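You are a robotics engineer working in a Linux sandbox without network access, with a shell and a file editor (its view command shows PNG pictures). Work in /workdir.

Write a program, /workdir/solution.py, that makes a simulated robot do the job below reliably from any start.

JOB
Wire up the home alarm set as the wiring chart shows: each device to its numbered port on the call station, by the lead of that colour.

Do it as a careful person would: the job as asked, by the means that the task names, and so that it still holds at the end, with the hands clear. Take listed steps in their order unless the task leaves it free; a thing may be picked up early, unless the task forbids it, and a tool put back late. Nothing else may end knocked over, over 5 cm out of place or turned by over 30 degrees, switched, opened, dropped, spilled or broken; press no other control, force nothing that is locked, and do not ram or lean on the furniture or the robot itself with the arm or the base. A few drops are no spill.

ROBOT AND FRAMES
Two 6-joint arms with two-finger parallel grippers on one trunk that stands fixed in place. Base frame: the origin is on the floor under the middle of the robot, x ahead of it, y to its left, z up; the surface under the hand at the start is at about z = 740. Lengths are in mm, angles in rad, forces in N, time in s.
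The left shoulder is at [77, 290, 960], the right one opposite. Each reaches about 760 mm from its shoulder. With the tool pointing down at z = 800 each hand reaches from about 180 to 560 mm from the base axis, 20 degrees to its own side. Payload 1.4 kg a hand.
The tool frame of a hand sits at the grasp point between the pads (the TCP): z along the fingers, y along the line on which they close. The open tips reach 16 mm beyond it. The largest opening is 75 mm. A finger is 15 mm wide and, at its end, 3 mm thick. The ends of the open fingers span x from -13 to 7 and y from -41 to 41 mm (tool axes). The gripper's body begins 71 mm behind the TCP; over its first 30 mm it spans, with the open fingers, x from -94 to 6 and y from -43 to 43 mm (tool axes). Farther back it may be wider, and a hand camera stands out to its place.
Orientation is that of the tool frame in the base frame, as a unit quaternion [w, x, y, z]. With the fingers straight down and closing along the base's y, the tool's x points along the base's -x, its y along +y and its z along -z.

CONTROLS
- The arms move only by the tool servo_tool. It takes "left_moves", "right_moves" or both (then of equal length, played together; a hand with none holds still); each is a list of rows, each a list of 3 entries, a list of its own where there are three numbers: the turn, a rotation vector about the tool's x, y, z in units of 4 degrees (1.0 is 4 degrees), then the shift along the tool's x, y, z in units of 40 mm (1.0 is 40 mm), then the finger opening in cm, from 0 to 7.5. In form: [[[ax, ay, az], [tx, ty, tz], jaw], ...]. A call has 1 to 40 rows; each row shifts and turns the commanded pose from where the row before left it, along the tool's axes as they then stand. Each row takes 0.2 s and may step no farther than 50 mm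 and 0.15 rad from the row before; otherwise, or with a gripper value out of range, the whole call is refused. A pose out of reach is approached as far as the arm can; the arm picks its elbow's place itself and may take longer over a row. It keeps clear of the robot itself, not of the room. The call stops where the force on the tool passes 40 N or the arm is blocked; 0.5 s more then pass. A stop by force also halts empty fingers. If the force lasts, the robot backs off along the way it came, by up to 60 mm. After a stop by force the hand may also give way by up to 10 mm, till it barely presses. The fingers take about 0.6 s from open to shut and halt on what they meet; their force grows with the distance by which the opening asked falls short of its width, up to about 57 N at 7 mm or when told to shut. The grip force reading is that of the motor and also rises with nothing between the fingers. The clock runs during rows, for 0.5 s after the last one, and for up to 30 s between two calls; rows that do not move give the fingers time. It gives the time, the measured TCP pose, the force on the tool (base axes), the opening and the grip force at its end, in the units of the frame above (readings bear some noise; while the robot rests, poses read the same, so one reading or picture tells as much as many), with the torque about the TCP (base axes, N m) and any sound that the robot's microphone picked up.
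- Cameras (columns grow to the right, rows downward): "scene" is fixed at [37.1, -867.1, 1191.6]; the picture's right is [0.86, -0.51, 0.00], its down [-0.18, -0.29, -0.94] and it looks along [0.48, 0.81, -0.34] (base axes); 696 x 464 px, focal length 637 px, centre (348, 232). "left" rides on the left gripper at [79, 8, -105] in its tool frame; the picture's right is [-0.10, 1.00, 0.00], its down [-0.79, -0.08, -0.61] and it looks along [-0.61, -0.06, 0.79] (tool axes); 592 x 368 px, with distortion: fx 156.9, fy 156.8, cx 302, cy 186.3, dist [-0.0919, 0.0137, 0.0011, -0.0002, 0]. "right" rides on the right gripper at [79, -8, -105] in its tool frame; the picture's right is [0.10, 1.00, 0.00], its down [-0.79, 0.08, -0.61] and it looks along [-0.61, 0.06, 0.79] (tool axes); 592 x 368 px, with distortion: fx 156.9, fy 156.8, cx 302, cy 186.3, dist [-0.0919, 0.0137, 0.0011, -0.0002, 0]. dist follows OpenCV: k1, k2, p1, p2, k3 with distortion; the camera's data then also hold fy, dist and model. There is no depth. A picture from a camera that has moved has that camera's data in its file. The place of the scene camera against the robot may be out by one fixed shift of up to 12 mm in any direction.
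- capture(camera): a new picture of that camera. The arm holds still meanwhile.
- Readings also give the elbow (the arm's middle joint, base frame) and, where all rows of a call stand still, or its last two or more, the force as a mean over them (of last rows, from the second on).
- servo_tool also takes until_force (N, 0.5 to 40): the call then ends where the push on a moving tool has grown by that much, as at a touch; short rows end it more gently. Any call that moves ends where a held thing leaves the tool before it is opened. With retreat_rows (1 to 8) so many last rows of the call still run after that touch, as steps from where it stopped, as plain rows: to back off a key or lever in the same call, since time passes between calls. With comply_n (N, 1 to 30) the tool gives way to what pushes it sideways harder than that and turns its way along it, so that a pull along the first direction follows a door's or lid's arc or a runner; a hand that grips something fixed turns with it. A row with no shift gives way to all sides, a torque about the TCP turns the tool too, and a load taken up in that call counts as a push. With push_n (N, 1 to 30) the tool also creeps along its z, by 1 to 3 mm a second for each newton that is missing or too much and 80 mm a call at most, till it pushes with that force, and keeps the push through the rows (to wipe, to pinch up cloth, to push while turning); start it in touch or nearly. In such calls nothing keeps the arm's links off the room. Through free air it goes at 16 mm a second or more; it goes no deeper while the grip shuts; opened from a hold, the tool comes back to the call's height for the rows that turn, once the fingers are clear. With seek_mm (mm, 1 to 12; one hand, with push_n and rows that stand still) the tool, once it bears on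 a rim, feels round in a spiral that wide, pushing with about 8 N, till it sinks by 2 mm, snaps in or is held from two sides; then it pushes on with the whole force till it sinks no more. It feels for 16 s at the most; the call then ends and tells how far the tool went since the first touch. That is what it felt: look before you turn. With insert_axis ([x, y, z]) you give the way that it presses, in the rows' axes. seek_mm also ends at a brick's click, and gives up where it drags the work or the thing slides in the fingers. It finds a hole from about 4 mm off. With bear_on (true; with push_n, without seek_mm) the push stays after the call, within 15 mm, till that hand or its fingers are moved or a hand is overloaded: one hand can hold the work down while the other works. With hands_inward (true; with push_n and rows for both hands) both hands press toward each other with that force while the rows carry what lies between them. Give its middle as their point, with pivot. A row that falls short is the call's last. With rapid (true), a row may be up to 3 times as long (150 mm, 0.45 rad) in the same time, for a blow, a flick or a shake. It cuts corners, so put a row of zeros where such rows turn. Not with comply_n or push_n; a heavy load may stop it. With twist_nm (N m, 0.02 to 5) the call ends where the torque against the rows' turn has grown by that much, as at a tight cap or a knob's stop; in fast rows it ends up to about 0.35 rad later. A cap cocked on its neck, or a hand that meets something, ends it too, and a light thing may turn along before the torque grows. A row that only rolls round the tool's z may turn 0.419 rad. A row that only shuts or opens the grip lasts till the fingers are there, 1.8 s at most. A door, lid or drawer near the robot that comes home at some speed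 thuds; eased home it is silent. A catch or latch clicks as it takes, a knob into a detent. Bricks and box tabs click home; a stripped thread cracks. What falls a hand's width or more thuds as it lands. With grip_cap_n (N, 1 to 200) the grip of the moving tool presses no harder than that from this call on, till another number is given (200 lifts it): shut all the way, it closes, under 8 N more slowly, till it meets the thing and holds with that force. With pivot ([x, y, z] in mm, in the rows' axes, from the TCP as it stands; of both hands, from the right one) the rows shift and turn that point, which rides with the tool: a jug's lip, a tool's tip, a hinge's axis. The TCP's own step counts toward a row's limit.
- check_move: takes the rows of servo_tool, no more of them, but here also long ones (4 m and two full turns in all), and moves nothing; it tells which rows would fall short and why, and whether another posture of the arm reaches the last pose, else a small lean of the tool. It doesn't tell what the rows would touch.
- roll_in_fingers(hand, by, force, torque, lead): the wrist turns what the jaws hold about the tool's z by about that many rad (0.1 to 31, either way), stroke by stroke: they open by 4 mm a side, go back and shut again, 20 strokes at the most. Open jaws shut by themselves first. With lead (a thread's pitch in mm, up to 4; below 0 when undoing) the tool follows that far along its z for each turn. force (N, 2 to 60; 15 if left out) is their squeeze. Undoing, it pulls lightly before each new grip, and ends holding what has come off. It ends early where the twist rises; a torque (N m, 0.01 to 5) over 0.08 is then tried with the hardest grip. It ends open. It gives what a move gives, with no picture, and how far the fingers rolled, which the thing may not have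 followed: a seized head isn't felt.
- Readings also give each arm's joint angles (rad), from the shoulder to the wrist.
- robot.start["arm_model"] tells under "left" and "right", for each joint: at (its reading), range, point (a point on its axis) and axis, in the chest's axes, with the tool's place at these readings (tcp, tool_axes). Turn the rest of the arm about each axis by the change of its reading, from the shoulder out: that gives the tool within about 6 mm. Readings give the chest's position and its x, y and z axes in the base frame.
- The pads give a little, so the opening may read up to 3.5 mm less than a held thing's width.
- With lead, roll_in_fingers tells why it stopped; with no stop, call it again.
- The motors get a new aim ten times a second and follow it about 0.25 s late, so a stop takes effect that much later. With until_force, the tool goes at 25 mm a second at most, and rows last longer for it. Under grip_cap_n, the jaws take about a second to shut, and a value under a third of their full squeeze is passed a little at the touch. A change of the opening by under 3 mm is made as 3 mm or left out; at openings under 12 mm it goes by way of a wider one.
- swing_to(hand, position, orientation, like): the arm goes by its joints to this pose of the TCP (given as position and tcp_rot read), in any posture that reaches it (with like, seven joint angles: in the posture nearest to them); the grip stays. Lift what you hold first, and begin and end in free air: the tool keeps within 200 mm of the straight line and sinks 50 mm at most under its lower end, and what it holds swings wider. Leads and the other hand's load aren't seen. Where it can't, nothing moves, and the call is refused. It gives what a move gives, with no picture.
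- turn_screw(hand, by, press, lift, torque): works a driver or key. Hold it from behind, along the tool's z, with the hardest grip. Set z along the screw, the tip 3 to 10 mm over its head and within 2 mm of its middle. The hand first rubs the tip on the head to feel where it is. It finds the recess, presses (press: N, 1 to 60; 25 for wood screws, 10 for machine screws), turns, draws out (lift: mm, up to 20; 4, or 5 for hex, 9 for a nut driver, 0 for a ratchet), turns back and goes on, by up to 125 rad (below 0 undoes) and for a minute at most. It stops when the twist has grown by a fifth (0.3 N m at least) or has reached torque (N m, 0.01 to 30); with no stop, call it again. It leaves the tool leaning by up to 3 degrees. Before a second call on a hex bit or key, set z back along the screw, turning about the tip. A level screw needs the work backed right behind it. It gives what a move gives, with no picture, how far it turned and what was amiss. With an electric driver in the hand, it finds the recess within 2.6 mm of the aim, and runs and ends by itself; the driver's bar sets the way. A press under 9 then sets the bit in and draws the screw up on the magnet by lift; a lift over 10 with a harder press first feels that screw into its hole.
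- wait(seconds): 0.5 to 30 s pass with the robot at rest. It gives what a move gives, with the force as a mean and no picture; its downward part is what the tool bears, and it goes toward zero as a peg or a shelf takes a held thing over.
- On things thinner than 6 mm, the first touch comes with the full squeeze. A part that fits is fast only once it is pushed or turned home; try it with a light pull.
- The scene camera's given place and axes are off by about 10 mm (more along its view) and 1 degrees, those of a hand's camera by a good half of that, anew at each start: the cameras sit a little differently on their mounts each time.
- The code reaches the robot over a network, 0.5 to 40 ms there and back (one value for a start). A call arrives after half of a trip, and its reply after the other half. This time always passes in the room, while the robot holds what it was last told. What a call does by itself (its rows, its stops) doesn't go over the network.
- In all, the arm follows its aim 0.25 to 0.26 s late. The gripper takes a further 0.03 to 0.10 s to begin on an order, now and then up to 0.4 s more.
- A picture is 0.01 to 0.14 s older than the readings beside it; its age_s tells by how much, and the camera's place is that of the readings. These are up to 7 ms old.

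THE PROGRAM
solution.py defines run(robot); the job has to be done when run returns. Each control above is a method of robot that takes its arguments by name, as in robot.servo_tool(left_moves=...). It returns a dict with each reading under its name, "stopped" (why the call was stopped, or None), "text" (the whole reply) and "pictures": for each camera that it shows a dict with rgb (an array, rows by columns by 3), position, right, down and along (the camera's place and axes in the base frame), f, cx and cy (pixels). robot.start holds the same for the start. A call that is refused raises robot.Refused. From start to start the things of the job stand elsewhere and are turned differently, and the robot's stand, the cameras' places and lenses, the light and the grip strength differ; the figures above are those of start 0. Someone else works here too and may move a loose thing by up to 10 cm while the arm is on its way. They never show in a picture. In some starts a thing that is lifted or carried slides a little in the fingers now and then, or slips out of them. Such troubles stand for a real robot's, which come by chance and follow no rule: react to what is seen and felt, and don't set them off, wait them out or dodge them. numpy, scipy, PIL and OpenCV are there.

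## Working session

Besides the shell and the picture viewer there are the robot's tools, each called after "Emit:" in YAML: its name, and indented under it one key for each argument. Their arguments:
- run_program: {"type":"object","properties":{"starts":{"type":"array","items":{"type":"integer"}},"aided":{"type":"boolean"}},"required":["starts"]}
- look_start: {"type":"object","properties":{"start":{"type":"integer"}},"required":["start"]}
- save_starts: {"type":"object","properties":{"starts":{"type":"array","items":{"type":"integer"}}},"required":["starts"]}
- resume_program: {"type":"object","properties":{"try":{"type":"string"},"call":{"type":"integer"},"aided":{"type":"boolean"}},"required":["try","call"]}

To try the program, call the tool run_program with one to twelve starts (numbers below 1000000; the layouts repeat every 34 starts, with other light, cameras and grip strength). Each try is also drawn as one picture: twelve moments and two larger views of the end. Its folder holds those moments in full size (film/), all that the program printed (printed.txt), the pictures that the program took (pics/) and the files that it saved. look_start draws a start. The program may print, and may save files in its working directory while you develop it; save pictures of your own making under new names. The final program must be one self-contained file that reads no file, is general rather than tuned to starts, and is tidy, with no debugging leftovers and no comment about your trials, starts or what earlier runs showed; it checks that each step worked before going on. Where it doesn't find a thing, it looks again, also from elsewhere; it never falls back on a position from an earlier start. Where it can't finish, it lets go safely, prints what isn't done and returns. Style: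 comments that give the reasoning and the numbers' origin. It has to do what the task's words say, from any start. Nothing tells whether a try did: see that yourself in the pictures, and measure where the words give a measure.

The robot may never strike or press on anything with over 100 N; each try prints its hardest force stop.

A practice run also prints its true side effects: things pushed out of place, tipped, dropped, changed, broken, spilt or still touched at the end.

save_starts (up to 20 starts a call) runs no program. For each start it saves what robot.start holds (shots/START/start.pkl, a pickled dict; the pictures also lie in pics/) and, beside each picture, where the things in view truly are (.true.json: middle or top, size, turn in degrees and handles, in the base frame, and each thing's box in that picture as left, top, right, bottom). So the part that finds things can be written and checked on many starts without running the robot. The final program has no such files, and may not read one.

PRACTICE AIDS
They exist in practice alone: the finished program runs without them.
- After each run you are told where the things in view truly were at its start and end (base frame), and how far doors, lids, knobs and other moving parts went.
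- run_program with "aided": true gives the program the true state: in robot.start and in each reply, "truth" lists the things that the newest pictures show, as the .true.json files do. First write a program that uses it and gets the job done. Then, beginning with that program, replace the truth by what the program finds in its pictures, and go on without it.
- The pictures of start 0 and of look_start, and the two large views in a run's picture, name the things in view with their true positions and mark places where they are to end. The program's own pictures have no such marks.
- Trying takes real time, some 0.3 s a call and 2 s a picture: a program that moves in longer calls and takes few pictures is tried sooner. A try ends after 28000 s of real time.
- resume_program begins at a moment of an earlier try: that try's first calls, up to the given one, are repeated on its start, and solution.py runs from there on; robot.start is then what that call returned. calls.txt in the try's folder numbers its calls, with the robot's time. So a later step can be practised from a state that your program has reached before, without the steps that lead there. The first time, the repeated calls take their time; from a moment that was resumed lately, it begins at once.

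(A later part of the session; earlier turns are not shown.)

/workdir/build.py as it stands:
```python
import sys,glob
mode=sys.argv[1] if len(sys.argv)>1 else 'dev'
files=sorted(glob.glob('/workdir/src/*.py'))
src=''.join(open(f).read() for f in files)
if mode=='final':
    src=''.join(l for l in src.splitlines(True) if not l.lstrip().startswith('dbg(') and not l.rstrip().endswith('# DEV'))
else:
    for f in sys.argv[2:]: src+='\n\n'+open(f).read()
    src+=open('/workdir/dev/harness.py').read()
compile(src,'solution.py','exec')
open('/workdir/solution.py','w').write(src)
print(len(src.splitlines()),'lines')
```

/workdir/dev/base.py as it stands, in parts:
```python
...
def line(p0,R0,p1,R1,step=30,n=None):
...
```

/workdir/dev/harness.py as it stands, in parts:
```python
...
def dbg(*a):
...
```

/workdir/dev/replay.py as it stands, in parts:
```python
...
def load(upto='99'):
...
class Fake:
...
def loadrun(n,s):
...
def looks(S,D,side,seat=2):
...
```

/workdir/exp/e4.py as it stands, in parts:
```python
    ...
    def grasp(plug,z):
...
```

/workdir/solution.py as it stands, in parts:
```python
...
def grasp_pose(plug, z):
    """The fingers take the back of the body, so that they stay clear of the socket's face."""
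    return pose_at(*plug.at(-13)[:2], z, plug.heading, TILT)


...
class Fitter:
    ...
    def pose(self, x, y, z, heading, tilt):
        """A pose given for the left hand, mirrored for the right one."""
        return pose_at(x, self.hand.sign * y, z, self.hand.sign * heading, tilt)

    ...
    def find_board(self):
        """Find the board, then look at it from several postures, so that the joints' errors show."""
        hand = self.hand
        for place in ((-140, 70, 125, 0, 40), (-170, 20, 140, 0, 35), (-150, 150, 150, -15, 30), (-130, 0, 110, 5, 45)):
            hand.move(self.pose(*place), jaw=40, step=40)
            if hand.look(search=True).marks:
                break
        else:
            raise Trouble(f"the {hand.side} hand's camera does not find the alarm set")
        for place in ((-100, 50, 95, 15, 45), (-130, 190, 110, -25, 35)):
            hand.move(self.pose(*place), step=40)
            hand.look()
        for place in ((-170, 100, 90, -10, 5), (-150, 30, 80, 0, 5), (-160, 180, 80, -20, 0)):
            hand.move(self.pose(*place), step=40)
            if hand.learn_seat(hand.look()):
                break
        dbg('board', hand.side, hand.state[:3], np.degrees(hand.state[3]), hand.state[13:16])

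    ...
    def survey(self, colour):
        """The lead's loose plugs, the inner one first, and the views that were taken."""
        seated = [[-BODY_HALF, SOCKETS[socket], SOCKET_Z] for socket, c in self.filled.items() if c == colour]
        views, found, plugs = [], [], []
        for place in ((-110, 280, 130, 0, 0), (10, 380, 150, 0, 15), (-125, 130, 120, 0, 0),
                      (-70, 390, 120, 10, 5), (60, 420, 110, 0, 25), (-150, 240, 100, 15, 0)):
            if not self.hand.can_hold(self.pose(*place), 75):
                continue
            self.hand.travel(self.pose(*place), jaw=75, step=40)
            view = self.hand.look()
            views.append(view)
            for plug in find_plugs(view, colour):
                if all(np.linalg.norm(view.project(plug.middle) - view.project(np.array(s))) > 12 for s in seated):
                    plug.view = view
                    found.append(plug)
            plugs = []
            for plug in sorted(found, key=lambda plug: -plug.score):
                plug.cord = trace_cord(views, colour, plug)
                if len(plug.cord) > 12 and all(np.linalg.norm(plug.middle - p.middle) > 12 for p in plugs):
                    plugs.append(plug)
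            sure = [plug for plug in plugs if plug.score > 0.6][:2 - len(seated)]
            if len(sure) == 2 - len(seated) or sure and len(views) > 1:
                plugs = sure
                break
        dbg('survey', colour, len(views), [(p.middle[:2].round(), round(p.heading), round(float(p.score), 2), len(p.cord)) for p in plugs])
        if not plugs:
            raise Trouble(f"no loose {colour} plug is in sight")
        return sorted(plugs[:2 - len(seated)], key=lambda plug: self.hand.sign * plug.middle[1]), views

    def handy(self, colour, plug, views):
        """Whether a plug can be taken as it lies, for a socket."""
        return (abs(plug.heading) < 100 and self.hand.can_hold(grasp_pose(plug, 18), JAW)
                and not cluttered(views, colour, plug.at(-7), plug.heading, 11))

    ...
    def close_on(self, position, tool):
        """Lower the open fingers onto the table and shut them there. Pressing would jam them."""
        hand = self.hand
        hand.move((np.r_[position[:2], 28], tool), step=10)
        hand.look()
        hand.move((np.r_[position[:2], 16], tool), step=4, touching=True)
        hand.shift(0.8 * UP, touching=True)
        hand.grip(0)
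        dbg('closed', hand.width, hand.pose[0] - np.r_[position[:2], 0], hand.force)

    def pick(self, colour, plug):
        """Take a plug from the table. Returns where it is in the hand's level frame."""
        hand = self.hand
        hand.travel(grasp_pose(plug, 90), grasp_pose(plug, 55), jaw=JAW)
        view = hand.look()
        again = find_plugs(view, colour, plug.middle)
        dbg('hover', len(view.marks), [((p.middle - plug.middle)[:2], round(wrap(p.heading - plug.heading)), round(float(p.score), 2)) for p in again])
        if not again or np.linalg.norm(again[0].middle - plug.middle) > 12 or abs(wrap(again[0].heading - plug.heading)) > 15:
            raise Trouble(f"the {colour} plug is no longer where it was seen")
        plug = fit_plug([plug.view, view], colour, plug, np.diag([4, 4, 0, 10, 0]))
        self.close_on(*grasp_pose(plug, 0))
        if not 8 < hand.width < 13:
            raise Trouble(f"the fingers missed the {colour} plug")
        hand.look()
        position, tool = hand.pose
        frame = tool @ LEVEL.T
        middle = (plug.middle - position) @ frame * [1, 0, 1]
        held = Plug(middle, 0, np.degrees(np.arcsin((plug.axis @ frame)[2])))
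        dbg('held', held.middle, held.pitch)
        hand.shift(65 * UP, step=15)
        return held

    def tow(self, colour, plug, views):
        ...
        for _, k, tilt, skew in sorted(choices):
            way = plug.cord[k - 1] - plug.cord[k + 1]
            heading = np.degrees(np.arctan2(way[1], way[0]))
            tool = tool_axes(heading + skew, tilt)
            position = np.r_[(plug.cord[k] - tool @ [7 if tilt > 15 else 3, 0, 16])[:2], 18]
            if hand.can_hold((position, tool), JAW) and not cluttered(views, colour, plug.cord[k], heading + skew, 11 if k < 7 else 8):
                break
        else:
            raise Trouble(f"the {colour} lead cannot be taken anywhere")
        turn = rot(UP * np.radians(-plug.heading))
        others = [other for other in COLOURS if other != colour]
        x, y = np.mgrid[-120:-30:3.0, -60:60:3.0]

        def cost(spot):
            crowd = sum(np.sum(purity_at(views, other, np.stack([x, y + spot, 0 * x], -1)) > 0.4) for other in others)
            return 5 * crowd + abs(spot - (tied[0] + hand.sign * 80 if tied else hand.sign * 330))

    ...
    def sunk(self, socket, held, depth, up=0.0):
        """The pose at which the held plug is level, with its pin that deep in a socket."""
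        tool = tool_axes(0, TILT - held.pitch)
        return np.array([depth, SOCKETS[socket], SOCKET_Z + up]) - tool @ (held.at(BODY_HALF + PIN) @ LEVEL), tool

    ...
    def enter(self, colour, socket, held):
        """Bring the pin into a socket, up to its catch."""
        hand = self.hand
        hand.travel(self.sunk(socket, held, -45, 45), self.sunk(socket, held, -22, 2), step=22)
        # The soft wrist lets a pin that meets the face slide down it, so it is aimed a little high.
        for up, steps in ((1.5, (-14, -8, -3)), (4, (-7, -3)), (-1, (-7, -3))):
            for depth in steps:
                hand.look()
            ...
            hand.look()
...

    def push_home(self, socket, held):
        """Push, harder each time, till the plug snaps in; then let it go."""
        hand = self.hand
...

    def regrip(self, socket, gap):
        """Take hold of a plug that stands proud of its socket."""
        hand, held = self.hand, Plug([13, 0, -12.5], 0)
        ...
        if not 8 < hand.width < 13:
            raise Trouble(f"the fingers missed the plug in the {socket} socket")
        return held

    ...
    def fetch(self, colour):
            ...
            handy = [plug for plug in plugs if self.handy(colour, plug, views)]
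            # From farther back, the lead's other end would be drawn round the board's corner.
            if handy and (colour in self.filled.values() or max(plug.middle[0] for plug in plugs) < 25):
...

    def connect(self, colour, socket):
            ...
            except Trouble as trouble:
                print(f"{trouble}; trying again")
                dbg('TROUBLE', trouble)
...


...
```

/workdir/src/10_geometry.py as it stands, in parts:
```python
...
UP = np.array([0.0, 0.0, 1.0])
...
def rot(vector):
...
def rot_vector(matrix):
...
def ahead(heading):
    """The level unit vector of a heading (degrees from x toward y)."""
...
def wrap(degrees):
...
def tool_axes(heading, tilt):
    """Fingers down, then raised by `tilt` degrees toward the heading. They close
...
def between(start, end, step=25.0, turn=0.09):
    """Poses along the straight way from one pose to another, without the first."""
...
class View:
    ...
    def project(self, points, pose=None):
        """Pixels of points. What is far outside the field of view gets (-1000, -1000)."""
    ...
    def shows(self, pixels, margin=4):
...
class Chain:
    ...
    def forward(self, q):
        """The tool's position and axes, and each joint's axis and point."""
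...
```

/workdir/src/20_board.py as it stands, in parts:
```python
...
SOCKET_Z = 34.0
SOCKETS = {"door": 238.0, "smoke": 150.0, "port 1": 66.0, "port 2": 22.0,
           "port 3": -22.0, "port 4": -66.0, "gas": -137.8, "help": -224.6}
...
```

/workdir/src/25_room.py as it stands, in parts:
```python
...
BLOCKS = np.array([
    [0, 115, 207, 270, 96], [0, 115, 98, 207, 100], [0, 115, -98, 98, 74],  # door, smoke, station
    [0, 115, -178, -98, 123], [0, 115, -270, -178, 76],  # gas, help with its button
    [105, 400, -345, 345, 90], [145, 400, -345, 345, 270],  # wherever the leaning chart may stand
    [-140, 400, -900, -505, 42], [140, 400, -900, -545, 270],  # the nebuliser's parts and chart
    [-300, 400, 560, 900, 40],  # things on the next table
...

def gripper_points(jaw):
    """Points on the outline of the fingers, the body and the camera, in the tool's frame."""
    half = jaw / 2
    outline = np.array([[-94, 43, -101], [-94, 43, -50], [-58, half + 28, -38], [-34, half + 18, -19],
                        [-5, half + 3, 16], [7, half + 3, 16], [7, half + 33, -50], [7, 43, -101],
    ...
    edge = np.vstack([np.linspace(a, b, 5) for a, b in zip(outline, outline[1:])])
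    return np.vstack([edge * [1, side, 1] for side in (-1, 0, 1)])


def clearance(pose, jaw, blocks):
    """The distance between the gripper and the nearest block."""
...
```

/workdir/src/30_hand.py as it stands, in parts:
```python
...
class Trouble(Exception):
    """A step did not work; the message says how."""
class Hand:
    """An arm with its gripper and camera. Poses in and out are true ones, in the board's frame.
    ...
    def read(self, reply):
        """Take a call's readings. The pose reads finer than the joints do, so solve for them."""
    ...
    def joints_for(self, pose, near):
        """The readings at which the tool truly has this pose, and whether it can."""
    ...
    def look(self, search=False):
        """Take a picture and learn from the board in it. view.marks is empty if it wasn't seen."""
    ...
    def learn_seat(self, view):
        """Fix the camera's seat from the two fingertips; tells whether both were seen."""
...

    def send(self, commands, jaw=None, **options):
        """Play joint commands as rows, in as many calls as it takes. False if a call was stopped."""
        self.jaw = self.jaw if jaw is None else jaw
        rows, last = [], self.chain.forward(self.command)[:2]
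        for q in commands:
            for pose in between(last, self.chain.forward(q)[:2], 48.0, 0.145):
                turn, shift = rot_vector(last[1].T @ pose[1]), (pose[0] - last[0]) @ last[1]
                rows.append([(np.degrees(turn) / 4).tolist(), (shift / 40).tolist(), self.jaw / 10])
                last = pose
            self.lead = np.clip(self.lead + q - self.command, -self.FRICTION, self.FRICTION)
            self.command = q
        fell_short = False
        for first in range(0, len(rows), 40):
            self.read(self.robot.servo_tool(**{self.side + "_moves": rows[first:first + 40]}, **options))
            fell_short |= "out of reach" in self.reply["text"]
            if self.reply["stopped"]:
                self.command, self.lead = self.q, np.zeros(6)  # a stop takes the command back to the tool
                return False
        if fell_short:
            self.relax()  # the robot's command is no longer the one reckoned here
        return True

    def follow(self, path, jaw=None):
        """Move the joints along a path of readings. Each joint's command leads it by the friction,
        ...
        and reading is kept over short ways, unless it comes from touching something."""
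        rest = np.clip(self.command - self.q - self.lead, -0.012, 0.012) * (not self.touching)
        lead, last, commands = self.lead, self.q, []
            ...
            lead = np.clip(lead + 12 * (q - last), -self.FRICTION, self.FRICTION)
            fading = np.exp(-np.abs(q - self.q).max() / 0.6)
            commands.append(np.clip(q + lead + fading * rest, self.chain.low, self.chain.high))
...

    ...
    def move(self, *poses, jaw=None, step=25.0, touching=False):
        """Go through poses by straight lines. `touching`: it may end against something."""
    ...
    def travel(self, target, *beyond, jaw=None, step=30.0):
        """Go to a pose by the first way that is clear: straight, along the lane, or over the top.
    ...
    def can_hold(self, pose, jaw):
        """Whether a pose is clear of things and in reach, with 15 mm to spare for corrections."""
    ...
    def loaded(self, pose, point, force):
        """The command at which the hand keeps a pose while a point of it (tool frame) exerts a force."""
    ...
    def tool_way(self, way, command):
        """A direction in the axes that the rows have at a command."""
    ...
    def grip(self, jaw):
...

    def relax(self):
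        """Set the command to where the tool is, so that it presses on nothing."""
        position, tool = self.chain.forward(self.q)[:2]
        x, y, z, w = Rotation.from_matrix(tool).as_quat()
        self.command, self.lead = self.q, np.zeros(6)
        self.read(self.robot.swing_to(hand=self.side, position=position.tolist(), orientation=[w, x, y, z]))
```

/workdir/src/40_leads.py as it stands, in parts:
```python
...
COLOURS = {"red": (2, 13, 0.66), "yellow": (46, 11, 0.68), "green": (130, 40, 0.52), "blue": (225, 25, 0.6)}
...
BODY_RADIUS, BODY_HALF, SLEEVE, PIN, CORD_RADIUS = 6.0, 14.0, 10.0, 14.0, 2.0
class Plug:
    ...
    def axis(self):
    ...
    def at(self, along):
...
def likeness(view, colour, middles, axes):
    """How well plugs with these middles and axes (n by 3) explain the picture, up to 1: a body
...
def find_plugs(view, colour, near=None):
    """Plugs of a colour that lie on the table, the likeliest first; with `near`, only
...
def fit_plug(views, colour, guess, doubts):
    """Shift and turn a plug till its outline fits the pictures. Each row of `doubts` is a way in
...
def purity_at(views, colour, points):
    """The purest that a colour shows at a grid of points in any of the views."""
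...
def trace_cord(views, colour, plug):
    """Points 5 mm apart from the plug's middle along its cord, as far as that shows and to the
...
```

View /workdir/view/m.png

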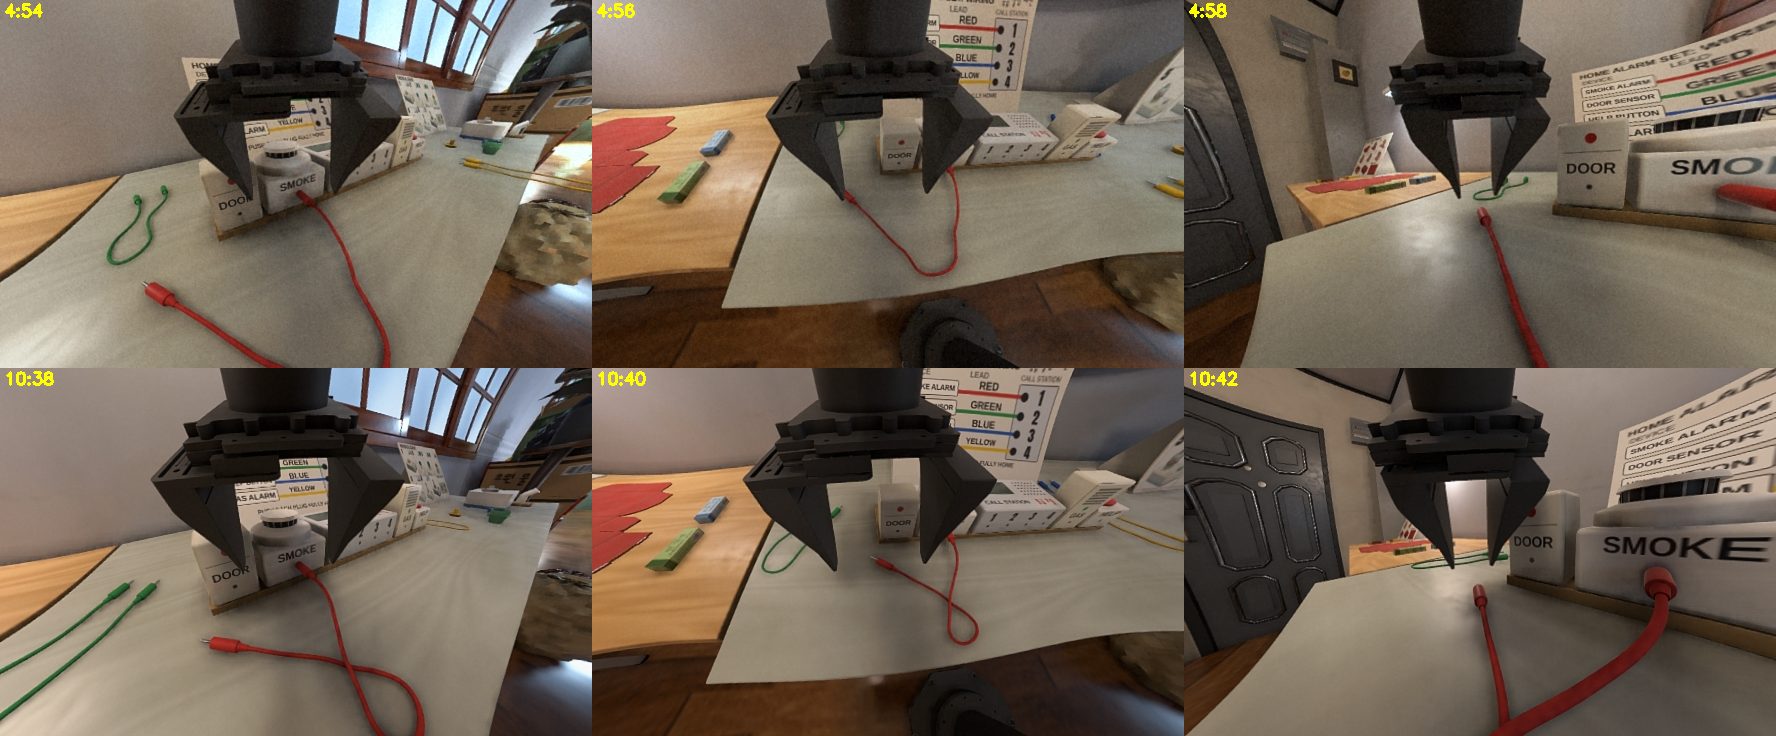

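```bash
cd /workdir; cp -r src src_v1; python - <<'E'
import re
p='src/25_room.py';s=open(p).read()
s=s.replace("""    [0, 115, 207, 270, 96], [0, 115, 98, 207, 100], [0, 115, -98, 98, 74],  # door, smoke, station
    [0, 115, -178, -98, 123], [0, 115, -270, -178, 76],  # gas, help with its button
""","""    [0, 113, -268, 268, 13],  # the base plate
    [0, 50, 208, 268, 96], [0, 100, 100, 200, 100], [0, 100, -98, 98, 74],  # door, smoke, station
    [0, 50, -178, -98, 123], [0, 80, -262, -187, 62], [10, 70, -255, -195, 78],  # gas, help, its button
""")
s=s.replace('''def gripper_points(jaw):
    """Points on the outline of the fingers, the body and the camera, in the tool's frame."""
''','''def gripper_points(jaw):
    """Points on the outline of the fingers, the body and the camera, in the tool's frame.
    Shut fingers are taken to hold a plug, whose pin stands out beyond them."""
''')
s=s.replace("""    return np.vstack([edge * [1, side, 1] for side in (-1, 0, 1)])
""","""    return np.vstack([edge * [1, side, 1] for side in (-1, 0, 1)] + [[-20, 0, 38]] * bool(jaw < 14))
""")
open(p,'w').write(s)

p='src/30_hand.py';s=open(p).read()
old=s[s.index("    def send(self"):s.index("    def follow(self")]
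new='''    def send(self, commands, jaw=None, **options):
        """Play joint commands as rows, in as many calls as it takes. False if a call was stopped."""
        self.jaw = self.jaw if jaw is None else jaw
        rows, last = [], self.chain.forward(self.command)[:2]
        for q in commands:
            for pose in between(last, self.chain.forward(q)[:2], 48.0, 0.145):
                turn, shift = rot_vector(last[1].T @ pose[1]), (pose[0] - last[0]) @ last[1]
                rows.append([(np.degrees(turn) / 4).tolist(), (shift / 40).tolist(), self.jaw / 10])
                last = pose
            self.lead = np.clip(self.lead + q - self.command, -self.FRICTION, self.FRICTION)
            self.command = q
        fell_short = False
        for first in range(0, len(rows), 40):
            self.read(self.robot.servo_tool(**{self.side + "_moves": rows[first:first + 40]}, **options))
            fell_short |= "out of reach" in self.reply["text"]
            if self.reply["stopped"]:
                self.command, self.lead = self.q, np.zeros(6)  # a stop takes the command back to the tool
                return False
        if fell_short:
            self.relax()  # the robot's command is no longer the one reckoned here
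        return True

'''
s=s.replace(old,new)
s=s.replace("-0.012, 0.012) * (not self.touching)","-0.025, 0.025) * (not self.touching)")
s=s.replace("fading = np.exp(-np.abs(q - self.q).max() / 0.6)","fading = np.exp(-np.abs(q - self.q).max() / 0.6)")
old=s[s.index("    def relax(self"):]
new='''    def relax(self):
        """Set the command to where the tool is, so that it presses on nothing."""
        q = self.q
        position, tool = self.chain.forward(q)[:2]
        x, y, z, w = Rotation.from_matrix(tool).as_quat()
        self.read(self.robot.swing_to(hand=self.side, position=position.tolist(), orientation=[w, x, y, z]))
        self.command, self.lead = q, np.zeros(6)
'''
s=s.replace(old,new)
open(p,'w').write(s)
E
cat > src/50_job.py <<'E'


# ------------------------------------------------------------------ the job

# The wiring chart, under the hand on whose side each lead and its sockets are. The device comes
# first: it is nearer to the lead, so the lead's other end stays out on free table.
WIRING = {"left": [("red", "smoke"), ("red", "port 1"), ("green", "door"), ("green", "port 2")],
          "right": [("yellow", "gas"), ("yellow", "port 4"), ("blue", "help"), ("blue", "port 3")]}

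# At this tilt the gripper's nose clears the gas alarm, and the camera still clears the table.
TILT = 45.0
LEVEL = tool_axes(0, TILT)
FORWARD = ahead(0)
JAW = 30.0  # the opening round a plug: 9 mm to spare a side, and clear of the next plug
CORD_JAW = 22.0  # the same to spare round a cord
HOME_GAP = 2.8  # a plug that only rests on its catch stands 6 mm proud; pictures tell it to 2 mm


def pose_at(x, y, z, heading, tilt):
    return np.array([x, y, z], float), tool_axes(heading, tilt)


def grasp_pose(plug, z):
    """The fingers take the back of the body, so that they stay clear of the socket's face."""
    return pose_at(*plug.at(-13)[:2], z, plug.heading, TILT)


def cluttered(views, plug, point, heading, jaw):
    """Whether anything but this plug and its cord lies where the fingers come down round a point."""
    along, aside = np.mgrid[-12:13:2.0, -jaw / 2 - 5:jaw / 2 + 6:2.0]
    points = np.r_[point[:2], 3] + along[..., None] * ahead(heading) + aside[..., None] * ahead(heading + 90)
    own = np.vstack([plug.at(10), plug.at(5), plug.cord])
    widths = np.where(np.arange(len(own)) < 7, 11, 8)  # radius of body and cord, and 5 mm of blur
    foreign = np.all(np.linalg.norm(points[:, :, None] - own, axis=3) > widths, 2)
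    return any(np.sum((purity_at(views, colour, points) > 0.4) & (foreign | (colour != plug.colour))) > 3
               for colour in COLOURS)


class Fitter:
    """One hand at work. `filled` is shared by both: for each socket with a plug in it, the
    plug's colour and how much of its pin was last seen to show."""

    def __init__(self, robot, side, filled):
        self.hand, self.filled = Hand(robot, side), filled
        self.troubles = (Trouble, robot.Refused)
        self.knows_board, self.begun, self.taken_at = False, set(), None

    def pose(self, x, y, z, heading, tilt):
        """A pose given for the left hand, mirrored for the right one."""
        return pose_at(x, self.hand.sign * y, z, self.hand.sign * heading, tilt)

    def sockets_of(self, colour):
        return [SOCKETS[socket] for socket, (there, _) in self.filled.items() if there == colour]

    def park(self):
        position, tool = self.pose(-200, 380, 230, 0, 10)
        self.hand.travel((position - [0, self.hand.state[1], 0], tool), step=40)

    def find_board(self):
        """Find the board, then look at it from several postures, so that the joints' errors show."""
        hand = self.hand
        for place in ((-140, 70, 125, 0, 40), (-170, 20, 140, 0, 35), (-150, 150, 150, -15, 30), (-130, 0, 110, 5, 45)):
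            hand.move(self.pose(*place), jaw=40, step=40)
            if hand.look(search=True).marks:
                break
        else:
            raise Trouble(f"the {hand.side} hand's camera does not find the alarm set")
        for place in ((-100, 50, 95, 15, 45), (-130, 190, 110, -25, 35)):
            hand.move(self.pose(*place), step=40)
            hand.look()
        for place in ((-170, 100, 90, -10, 5), (-150, 30, 80, 0, 5), (-160, 180, 80, -20, 0)):
            hand.move(self.pose(*place), step=40)
            if hand.learn_seat(hand.look()):
                break
        self.knows_board = True
        dbg('board', hand.side, hand.state[:3], np.degrees(hand.state[3]), hand.state[13:16])

    # ---- finding a lead

    def survey(self, colour, least_views):
        """The lead's loose plugs, each with its cord, and the views that were taken."""
        seated = [np.array([-BODY_HALF, y, SOCKET_Z]) for y in self.sockets_of(colour)]
        loose, views, found, plugs = 2 - len(seated), [], [], []
        for place in ((-100, 280, 130, 0, 0), (10, 380, 150, 0, 15), (-110, 130, 120, 0, 0),
                      (-70, 390, 120, 10, 5), (60, 420, 110, 0, 25), (-150, 240, 100, 15, 0)):
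            if not self.hand.can_hold(self.pose(*place), 75):
                continue
            self.hand.travel(self.pose(*place), jaw=75, step=40)
            view = self.hand.look()
            views.append(view)
            found += [plug for plug in find_plugs(view, colour)
                      if all(np.linalg.norm(view.project(plug.middle) - view.project(s)) > 12 for s in seated)]
            plugs = []
            for plug in sorted(found, key=lambda plug: -plug.score):
                plug.colour, plug.cord = colour, trace_cord(views, colour, plug)
                if len(plug.cord) > 12 and all(np.linalg.norm(plug.middle - p.middle) > 12 for p in plugs):
                    plugs.append(plug)
            sure = [plug for plug in plugs if plug.score > 0.6]
            if sure and len(views) >= max(least_views, 1 if len(sure) >= loose else 2):
                plugs = sure
                break
        dbg('survey', colour, len(views), [(p.middle[:2].round(), round(p.heading), round(float(p.score), 2), len(p.cord)) for p in plugs])
        if not plugs:
            raise Trouble(f"no loose {colour} plug is in sight")
        return sorted(plugs[:loose], key=self.outerness), views

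    def outerness(self, plug):
        """Less for the plug on the board's side of a lead: its cord bends outward. Taken first,
        it leaves the lead uncrossed. A degree of bend counts as 2 mm of place."""
        steps = np.diff(plug.cord, axis=0)
        headings = np.degrees(np.unwrap(np.arctan2(steps[:, 1], steps[:, 0])))
        return self.hand.sign * (2 * (headings[-3:].mean() - headings[0]) + plug.middle[1])

    def handy(self, plug, views):
        """Whether a plug can be taken as it lies, for a socket."""
        return (abs(plug.heading) < 100 and self.hand.can_hold(grasp_pose(plug, 18), JAW)
                and not cluttered(views, plug, plug.at(-7), plug.heading, JAW))

    # ---- taking hold

    def close_on(self, position, tool):
        """Lower the open fingers onto the table and shut them there. Pressing would jam them."""
        hand = self.hand
        hand.move((np.r_[position[:2], 45], tool), (np.r_[position[:2], 28], tool), step=12)
        hand.look()
        hand.move((np.r_[position[:2], 16], tool), step=4, touching=True)
        hand.shift(0.8 * UP, touching=True)
        hand.grip(0)
        dbg('closed', hand.width, hand.pose[0] - np.r_[position[:2], 0], hand.force)

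    def pick(self, plug):
        """Take a plug from the table. Returns where it is in the hand's level frame."""
        hand, colour = self.hand, plug.colour
        # From this high the camera looks down on the plug at 45 degrees, with the wrist as it will grasp.
        hand.travel(grasp_pose(plug, 120), jaw=JAW)
        view = hand.look()
        again = [p for p in find_plugs(view, colour, plug.middle)
                 if np.linalg.norm(p.middle - plug.middle) < 15 and abs(wrap(p.heading - plug.heading)) < 25]
        dbg('hover', len(view.marks), [((p.middle - plug.middle)[:2], round(wrap(p.heading - plug.heading)), round(float(p.score), 2)) for p in again])
        if not again:
            raise Trouble(f"the {colour} plug is no longer where it was seen")
        plug = again[0]
        self.close_on(*grasp_pose(plug, 0))
        if not 8 < hand.width < 13:
            raise Trouble(f"the fingers missed the {colour} plug")
        self.taken_at = grasp_pose(plug, 22)
        hand.look()
        position, tool = hand.pose
        frame = tool @ LEVEL.T
        held = Plug((plug.middle - position) @ frame * [1, 0, 1], 0, np.degrees(np.arcsin((plug.axis @ frame)[2])))
        dbg('held', held.middle, held.pitch)
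        hand.shift(65 * UP, step=15)
        return held

    def free_spot(self, colour, views, attempt):
        """The y of a place before the board that is free of other leads: just beyond the board's
        end, or beside the plug that is already in. Each attempt tries another distance."""
        tied, sign = self.sockets_of(colour), self.hand.sign
        spots = tied[0] + sign * np.arange(60, 200, 20) if tied else sign * np.arange(230, 410, 20)
        liked = (tied[0] + sign * 110 if tied else sign * 330) + sign * 40 * (0, 1, -1)[attempt % 3]
        x, y = np.mgrid[-120:-30:3.0, -60:60:3.0]

        def cost(spot):
            points = np.stack([x, y + spot, 0 * x], -1)
            crowd = sum(np.sum(purity_at(views, other, points) > 0.4) for other in COLOURS if other != colour)
            return 5 * crowd + abs(spot - liked)

        return min(spots, key=cost)

    def plan_tow(self, plugs, views, attempt):
        """Where to take a lead's cord, as (plug, point's number, pose), and the pose to drag it to."""
        hand, colour = self.hand, plugs[0].colour
        tied, spot = self.sockets_of(colour), self.free_spot(colour, views, attempt)
        # A loose lead is taken near its middle, so that both plugs follow.
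        best = (8 if tied else 25) + (0, 5, -3)[attempt % 3]
        choices = [(abs(k - best) + tilt / 5 + abs(skew) / 8 + 2 * n, n, k, tilt, skew)
                   for n, plug in enumerate(plugs) for k in range(5, len(plug.cord) - 1, 2)
                   for tilt in (10, 25, 42) for skew in (0, -20, 20, 180)]
        for _, n, k, tilt, skew in sorted(choices):
            plug = plugs[n]
            way = plug.cord[k - 1] - plug.cord[k + 1]
            heading = np.degrees(np.arctan2(way[1], way[0])) + skew
            tool = tool_axes(heading, tilt)
            position = np.r_[(plug.cord[k] - tool @ [7 if tilt > 15 else 3, 0, 16])[:2], 18]
            if not hand.can_hold((position, tool), CORD_JAW) or cluttered(views, plug, plug.cord[k], heading, CORD_JAW):
                continue
            # As far as the arm allows, the hand also turns the lead toward the board.
            for share, end_tilt in ((1, 15), (1, tilt), (0.5, 15), (0.5, tilt), (0, 15), (0, tilt)):
                turn = rot(UP * np.radians(-share * plug.heading))
                x = -75 + turn[0] @ (position - plug.middle)
                y = spot + turn[1] @ (position - (plug.middle if tied else plug.cord[-1]))
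                # Farther back the table ends, or the arm would meet the robot's trunk.
                goal = pose_at(max(x, -215, 285 - hand.state[0]), y, 23, heading - share * plug.heading, end_tilt)
                if hand.can_hold(goal, CORD_JAW):
                    dbg('tow', colour, n, k, tilt, skew, share, position, goal[0])
                    return plug, k, (position, tool), goal
        raise Trouble(f"the {colour} lead cannot be taken anywhere")

    def tow(self, plugs, views, attempt):
        """Drag a lead by its cord till its loose plugs lie on free table, pointing at the board."""
        hand = self.hand
        plug, k, (position, tool), goal = self.plan_tow(plugs, views, attempt)
        hand.travel((position + 70 * UP, tool), (position + 37 * UP, tool), jaw=CORD_JAW)
        across = np.arange(-12, 12.1, 1.0)[:, None] * tool[:, 1]
        shown = purity_at([hand.look()], plug.colour, plug.cord[k - 1:k + 2] + across[:, None]).mean(1)
        dbg('cord', shown.max(), np.average(across, 0, shown ** 4 + 1e-9))
        if shown.max() < 0.4:
            raise Trouble(f"the {plug.colour} cord is no longer where it was seen")
        self.close_on(position + np.average(across, 0, shown ** 4), tool)
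        hand.look()  # DEV
        hand.shift(35 * UP, step=10)
        hand.travel((goal[0] + [20, 0, 30], goal[1]), goal, step=12)
        hand.look()  # DEV
        hand.grip(CORD_JAW)
        hand.shift(60 * UP, step=15)

    def fetch(self, colour, attempt):
        """Take one of a lead's loose plugs. If they lie badly, tow the lead instead and return None."""
        plugs, views = self.survey(colour, 1 + attempt // 2)
        # From beside the board, a loose lead's other end would be drawn round the board's corner.
        if self.sockets_of(colour) or max(plug.middle[0] for plug in plugs) < 25 or attempt > 3:
            for plug in plugs[:1 if attempt < 2 else 2]:
                if self.handy(plug, views):
                    return self.pick(plug)
        self.tow(plugs, views, attempt)
        return None

    # ---- plugging in

    def sunk(self, socket, held, depth, up=0.0):
        """The pose at which the held plug is level, with its pin that deep in a socket."""
        tool = tool_axes(0, TILT - held.pitch)
        return np.array([depth, SOCKETS[socket], SOCKET_Z + up]) - tool @ (held.at(BODY_HALF + PIN) @ LEVEL), tool

    def tip(self, socket, held):
        position, tool = self.hand.pose
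        return position + tool @ (held.at(BODY_HALF + PIN) @ LEVEL) - [0, SOCKETS[socket], SOCKET_Z]

    def pressing(self, socket, held, depth, force):
        return self.hand.loaded(self.sunk(socket, held, depth), held.middle @ LEVEL, force * FORWARD)

    def aim(self, socket, held, up, depths):
        """Near a socket step by step, till a picture has the pin 4 mm before it and in line."""
        for depth in (*depths, -4, -4, -4, -4):
            self.hand.move(self.sunk(socket, held, depth, up), step=3)
            dbg('tip  ctl', self.tip(socket, held) - [depth, 0, up])
            view = self.hand.look()
            dbg('tip', self.tip(socket, held), self.hand.width, len(view.marks))
            if depth == -4 and np.abs(self.tip(socket, held)[1:] - [0, up]).max() < 1.2:
                return

    def enter(self, socket, held):
        """Bring the pin into a socket, up to its catch."""
        hand = self.hand
        hand.travel(self.sunk(socket, held, -45, 45), self.sunk(socket, held, -22, 2), step=22)
        hand.look()
        # The soft wrist lets a pin that meets the face slide down it, so it is aimed a little high.
        for up, depths in ((2, (-14, -9)), (4.5, (-8,)), (-0.5, (-8,))):
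            self.aim(socket, held, up, depths)
            dbg('AIMED', socket, self.tip(socket, held))
            hand.move(self.sunk(socket, held, 6, up), step=2.5, touching=True)
            dbg('tip', self.tip(socket, held), hand.force)
            commands = [self.pressing(socket, held, 6 + force / 4, force) for force in (2, 4, 6, 8, 10, 12)]
            hand.send(list(np.repeat(commands, 2, 0)))
            dbg('PRESSED', self.tip(socket, held), hand.force)
            # Under 12 N the readings show about 3 mm that the pin has not gone; the catch is 7 mm in.
            if self.tip(socket, held)[0] > 5.5:
                return
            hand.relax()
            dbg('MISS', self.tip(socket, held))
            hand.move(self.sunk(socket, held, -13, up), step=5)
        raise Trouble(f"the plug does not go into the {socket} socket")

    def push_home(self, socket, held):
        """Push, harder each time, till the plug snaps in; then let it go."""
        hand = self.hand
        for force in (22, 24.5, 27):
            command = self.pressing(socket, held, 11, force)
            ramp = list(np.linspace(hand.command, command, 6)[1:])
            hand.send(ramp + [command] * 8, push_n=force, bear_on=True, insert_axis=hand.tool_way(FORWARD, command))
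            snapped = "snap" in hand.reply.get("heard", "")
            dbg('pushed', force, self.tip(socket, held), hand.force, snapped)
            hand.relax()
            dbg('relaxed', self.tip(socket, held), hand.force)
            if snapped:
                break
            if self.tip(socket, held)[0] < 4:
                raise Trouble(f"the pin has missed the {socket} socket")
        self.taken_at = None
        hand.grip(JAW)
        hand.shift([-15, 0, 45], step=12)

    def regrip(self, socket, gap):
        """Take hold of a plug that stands proud of its socket."""
        hand, held = self.hand, Plug([13, 0, -12.5], 0)
        hand.travel(self.sunk(socket, held, PIN - gap - 15, 45), self.sunk(socket, held, PIN - gap - 5, 15), jaw=JAW)
        hand.look()
        hand.move(self.sunk(socket, held, PIN - gap), step=4)
        hand.grip(0)
        if not 8 < hand.width < 13:
            raise Trouble(f"the fingers missed the plug in the {socket} socket")
        return held

    def inspect(self, colour, socket):
        """Look, from two sides if need be, whether a plug is in a socket and how much pin shows."""
        hand, y = self.hand, SOCKETS[socket]
        self.filled.pop(socket, None)
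        for side in (hand.sign, -hand.sign):
            hand.travel(pose_at(-60, y + 45 * side, 95, -25 * side, 25), jaw=75)
            view = hand.look()
            guess = Plug([-BODY_HALF - 3, y, SOCKET_Z], 0)
            across = np.cross(guess.middle - view.pose[0], FORWARD)
            plug = fit_plug([view], colour, guess, [[6, 0, 0, 0, 0], [*across / np.linalg.norm(across), 0, 0]])
            score = likeness(view, colour, plug.middle[None], plug.axis[None])[0]
            dbg('gap', socket, plug.middle - [-BODY_HALF, y, SOCKET_Z], score, len(view.marks))
            if score > 0.35:
                self.filled[socket] = colour, -BODY_HALF - plug.middle[0]
                return

    def let_go(self):
        """After any trouble: stop pressing, lay a held plug back where it lay, and rise."""
        hand, taken_at = self.hand, self.taken_at
        self.taken_at = None
        try:
            hand.relax()
            if taken_at and hand.width > 6:
                if hand.pose[0][0] > -60 and abs(hand.pose[0][1]) < 250:
                    hand.shift(-25 * FORWARD, step=8)  # the pin may be in a socket
                hand.shift(max(0, 85 - hand.pose[0][2]) * UP, step=15)
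                hand.travel((taken_at[0] + 60 * UP, taken_at[1]), taken_at, step=20)
        except self.troubles as trouble:
            print(f"{trouble}; letting go where it is")
        hand.grip(max(hand.jaw, JAW))
        hand.shift(max(0, 85 - hand.pose[0][2]) * UP, step=15)

    def connect(self, colour, socket, attempts):
        """See to it that a plug of this colour is fully home in a socket. True if it already was."""
        due = socket in self.begun
        for attempt in attempts:
            try:
                if due:
                    self.inspect(colour, socket)
                if is_home(self.filled, socket) or attempt == attempts[-1]:
                    return is_home(self.filled, socket) and attempt == attempts[0]
                # A plug in its socket, and its cord, which comes down to the table over 100 mm.
                self.hand.blocks = np.vstack([BLOCKS, *([-90, 0, SOCKETS[s] - 8, SOCKETS[s] + 8, 41]
                                                        for s in self.filled if s != socket)])
                due = socket in self.filled
                held = self.regrip(socket, self.filled[socket][1]) if due else self.fetch(colour, attempt)
                if held is None:
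                    continue
                self.begun.add(socket)
                if not due:
                    due = True
                    self.enter(socket, held)
                self.push_home(socket, held)
            except self.troubles as trouble:
                print(f"{trouble}; trying again")
                dbg('TROUBLE', trouble)
                self.let_go()
        return False

    def work(self, attempts):
        """Go over this hand's sockets and park. True if all were found home, with nothing to do."""
        found_home = False
        try:
            if not self.knows_board:
                self.find_board()
            found_home = all([self.connect(colour, socket, attempts) for colour, socket in WIRING[self.hand.side]])
        except self.troubles as trouble:
            print(trouble)
            dbg('TROUBLE', trouble)
        self.park()
        return found_home


def is_home(filled, socket):
    return socket in filled and filled[socket][1] < HOME_GAP


def run(robot):
    filled = {}
    fitters = [Fitter(robot, side, filled) for side in WIRING]
    fitters[1].park()
    # Later work may disturb earlier plugs, so rounds go on till one finds nothing to do.
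    for first in range(0, 24, 8):
        if all([fitter.work(range(first, first + 8)) for fitter in fitters]):
            break
    undone = [f"{colour} plug in {socket}" for jobs in WIRING.values() for colour, socket in jobs
              if not is_home(filled, socket)]
    print("Not done: " + ", ".join(undone) if undone else "All eight plugs are home.")
E
python build.py dev
cat > dev/t_tow.py <<'E'
import sys;sys.path.insert(0,'dev')
from replay import *
S=load();S.dbg=print
for n,s,side,colour,nums,filled in ((16,4,'right','blue',(278,280),{}),(16,21,'left','green',(90,92),{}),(16,19,'left','green',(65,67),{}),(16,10,'right','blue',(335,337),{'help':('blue',0)})):
    D=loadrun(n,s);V=[]
    for H,v in looks(S,D,side):
        if nums[0]<=v.e['num']<=nums[1]:V.append(v)
        if v.e['num']>=nums[1]:break
    F=S.Fitter(Fake(D['start']) if setattr(Fake,'Refused',KeyError) is None else 0,side,filled);F.hand=H
    H.travel=lambda *a,**k:None;it=iter(V*4);H.look=lambda:next(it)
    t=time.time();plugs,views=F.survey(colour,len(V));print(s,[round(F.outerness(p)) for p in plugs],[F.handy(p,views) for p in plugs])
    for a in range(3):
        try:F.plan_tow(plugs,views,a)
        except S.Trouble as e:print(e)
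    print(time.time()-t)
E
python dev/t_tow.py
```

```text
1135 lines
survey blue 2 [(array([ 161., -362.]), -34, 0.94, 38), (array([ 193., -321.]), -34, 0.79, 38)]
4 [209, 497] [np.False_, np.False_]
tow blue 1 25 42 0 1 [  39.01 -325.66   18.  ] [-193.63 -348.84   23.  ]
tow blue 1 33 10 0 1 [  12.9 -307.    18. ] [-193.63 -387.82   23.  ]
tow blue 1 21 42 0 1 [  58.54 -329.65   18.  ] [-178.18 -301.32   23.  ]
0.6750950813293457
survey green 6 [(array([239., 320.]), -4, 0.58, 38)]
21 [448] [np.False_]
the green lead cannot be taken anywhere
the green lead cannot be taken anywhere
the green lead cannot be taken anywhere
0.9568181037902832
survey green 2 [(array([180., 306.]), 38, 0.78, 38)]
19 [-22] [np.False_]
tow green 0 33 42 0 0 [ 37.75 306.03  18.  ] [-188.29  318.56   23.  ]
tow green 0 33 42 0 0 [ 37.75 306.03  18.  ] [-188.29  358.56   23.  ]
tow green 0 33 42 0 0.5 [ 37.75 306.03  18.  ] [-188.29  282.38   23.  ]
0.5877885818481445
survey blue 2 [(array([ -10., -253.]), -71, 0.95, 38)]
10 [37] [np.False_]
tow blue 0 23 10 0 0.5 [ -78.36 -249.44   18.  ] [-132.38 -361.67   23.  ]
tow blue 0 23 10 0 0.5 [ -78.36 -249.44   18.  ] [-132.38 -401.67   23.  ]
tow blue 0 23 10 0 0.5 [ -78.36 -249.44   18.  ] [-132.38 -321.67   23.  ]
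0.7108232975006104
```

```bash
cd /workdir; grep -h "survey" runs/016_start21/dbg.txt | sed -n 4,6p | cut -c1-220; python dev/m.py 3 f 16:21 80-92
```

```text
[92] survey green 6 [(array([239., 320.]), -4, 0.58, 38)]
[105] survey green 5 [(array([239., 321.]), -1, 0.78, 38)]
[118] survey green 5 [(array([240., 320.]), -2, 0.72, 38), (array([232., 267.]), -1, 0.61, 38)]
```

View /workdir/view/m.png

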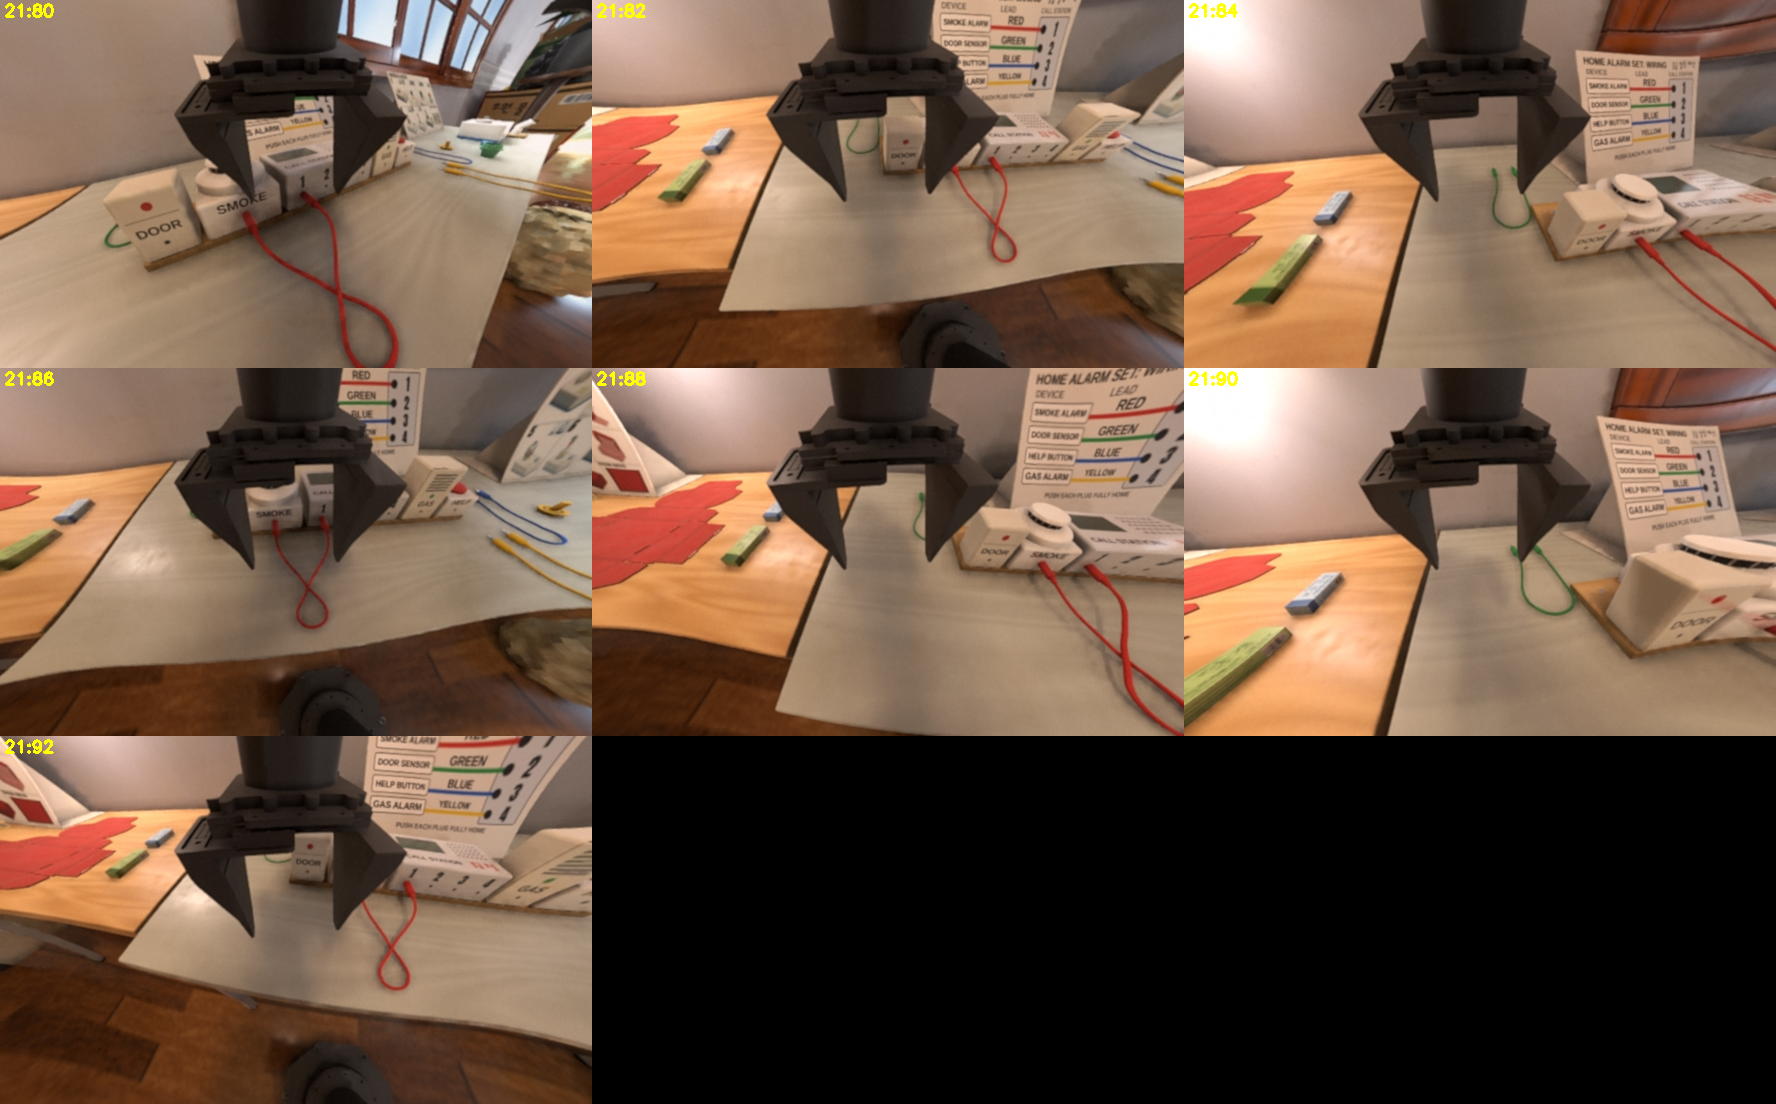

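```bash
cd /workdir; cat > dev/t_tow2.py <<'E'
import sys;sys.path.insert(0,'dev')
from replay import *
S=load();S.dbg=print;np.set_printoptions(precision=0)
n,s,side,colour,nums,filled=16,21,'left','green',(82,92),{}
D=loadrun(n,s);V=[]
for H,v in looks(S,D,side):
    if nums[0]<=v.e['num']<=nums[1]:V.append(v)
    if v.e['num']>=nums[1]:break
Fake.Refused=KeyError
F=S.Fitter(Fake(D['start']),side,filled);F.hand=H
H.travel=lambda *a,**k:None;it=iter(V*4);H.look=lambda:next(it)
plugs,views=F.survey(colour,len(V));plug=plugs[0]
print([len(v.marks) for v in V])
for k in range(23,37,2):
    way = plug.cord[k - 1] - plug.cord[k + 1];h=np.degrees(np.arctan2(way[1], way[0]));o=[]
    for tilt in (10,42):
        for skew in (0,-20,20,180):
            tool=S.tool_axes(h+skew,tilt);position = np.r_[(plug.cord[k] - tool @ [7 if tilt > 15 else 3, 0, 16])[:2], 18]
            o.append('%3.0f%s%s'%(S.clearance((position,tool),22,H.blocks),'R' if H.joints_for((position,tool),H.q)[1] else '-','C' if S.cluttered(views,plug,plug.cord[k],h+skew,22) else ' '))
    print(k,plug.cord[k][:2],round(h),*o)
F.plan_tow(plugs,views,0)
E
python dev/t_tow2.py 2>&1 | tail -12
```

```text
25 [118. 346.] -10   0R    0R    0R    0-    0R    0R    0R    0- 
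27 [108. 347.] -1   0R    0R    0R    0-    0R    0R    0R    0- 
29 [ 98. 346.] 11   0R    0R    0R    0-    0R    0R    0R    0- 
31 [ 88. 344.] 21   0R    0R    0R    0-    0R    3R    0R    0- 
33 [ 80. 338.] 49   0R    0R    0R    0-    0R    0R    0R    0- 
35 [ 74. 330.] 59   0R    0R    0R    0-    0R    0R    0R    0- 
Traceback (most recent call last):
  File "/workdir/dev/t_tow2.py", line 21, in <module>
    F.plan_tow(plugs,views,0)
    ~~~~~~~~~~^^^^^^^^^^^^^^^
  File "sol", line 904, in plan_tow
sol.Trouble: the green lead cannot be taken anywhere
```

```bash
cd /workdir; python - <<'E'
import pickle,numpy as np
np.set_printoptions(suppress=True,precision=0,linewidth=200)
A=pickle.load(open('dev/ALL.pkl','rb'));first=True
for i,(B,T) in A.items():
    for (n,c),t in T.items():
        if n=='wiring chart':
            if first: print(t);first=False
            a=np.radians(t['yaw']);d=np.array([np.cos(a),np.sin(a)]);nrm=np.array([d[1],-d[0]]);nrm*=-np.sign(nrm[0]);c=np.array(c[:2])-B
            s=t['size'];L,Dp=max(s[:2]),min(s[:2])
            print(i,*sorted([tuple((c+nrm*Dp/2+k*d*L/2).round().astype(int).tolist()) for k in(-1,1)],key=lambda p:p[1]),end=' | ');break
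E
```

```text
{'name': 'wiring chart', 'centre': [732.0, -122.0, 873.0], 'size': [420.0, 193.0, 265.0], 'yaw': -83.0, 'tilt': 0, 'foot_top_z': [740.0, 1005.0]}
0 (187, -342) (136, 75) | 1 (131, -309) (182, 108) | 2 (129, -226) (158, 193) | 3 (184, -166) (184, 254) | 4 (187, -170) (158, 249) | 5 (189, -111) (145, 307) | 6 (166, -242) (144, 178) | 7 (147, -116) (206, 300) | 8 (173, -118) (166, 302) | 9 (202, -230) (195, 190) | 10 (157, -199) (201, 219) | 11 (132, -251) (147, 169) | 12 (183, -231) (205, 189) | 13 (162, -326) (147, 94) | 14 (136, -280) (129, 140) | 15 (177, -166) (206, 253) | 16 (138, -309) (138, 111) | 17 (137, -127) (181, 291) | 18 (141, -167) (148, 253) | 19 (187, -335) (128, 81) | 20 (169, -238) (162, 182) | 21 (204, -287) (138, 128) | 26 (135, -286) (142, 134) | 27 (134, -136) (134, 284) | 33 (133, -155) (199, 260) | 
```

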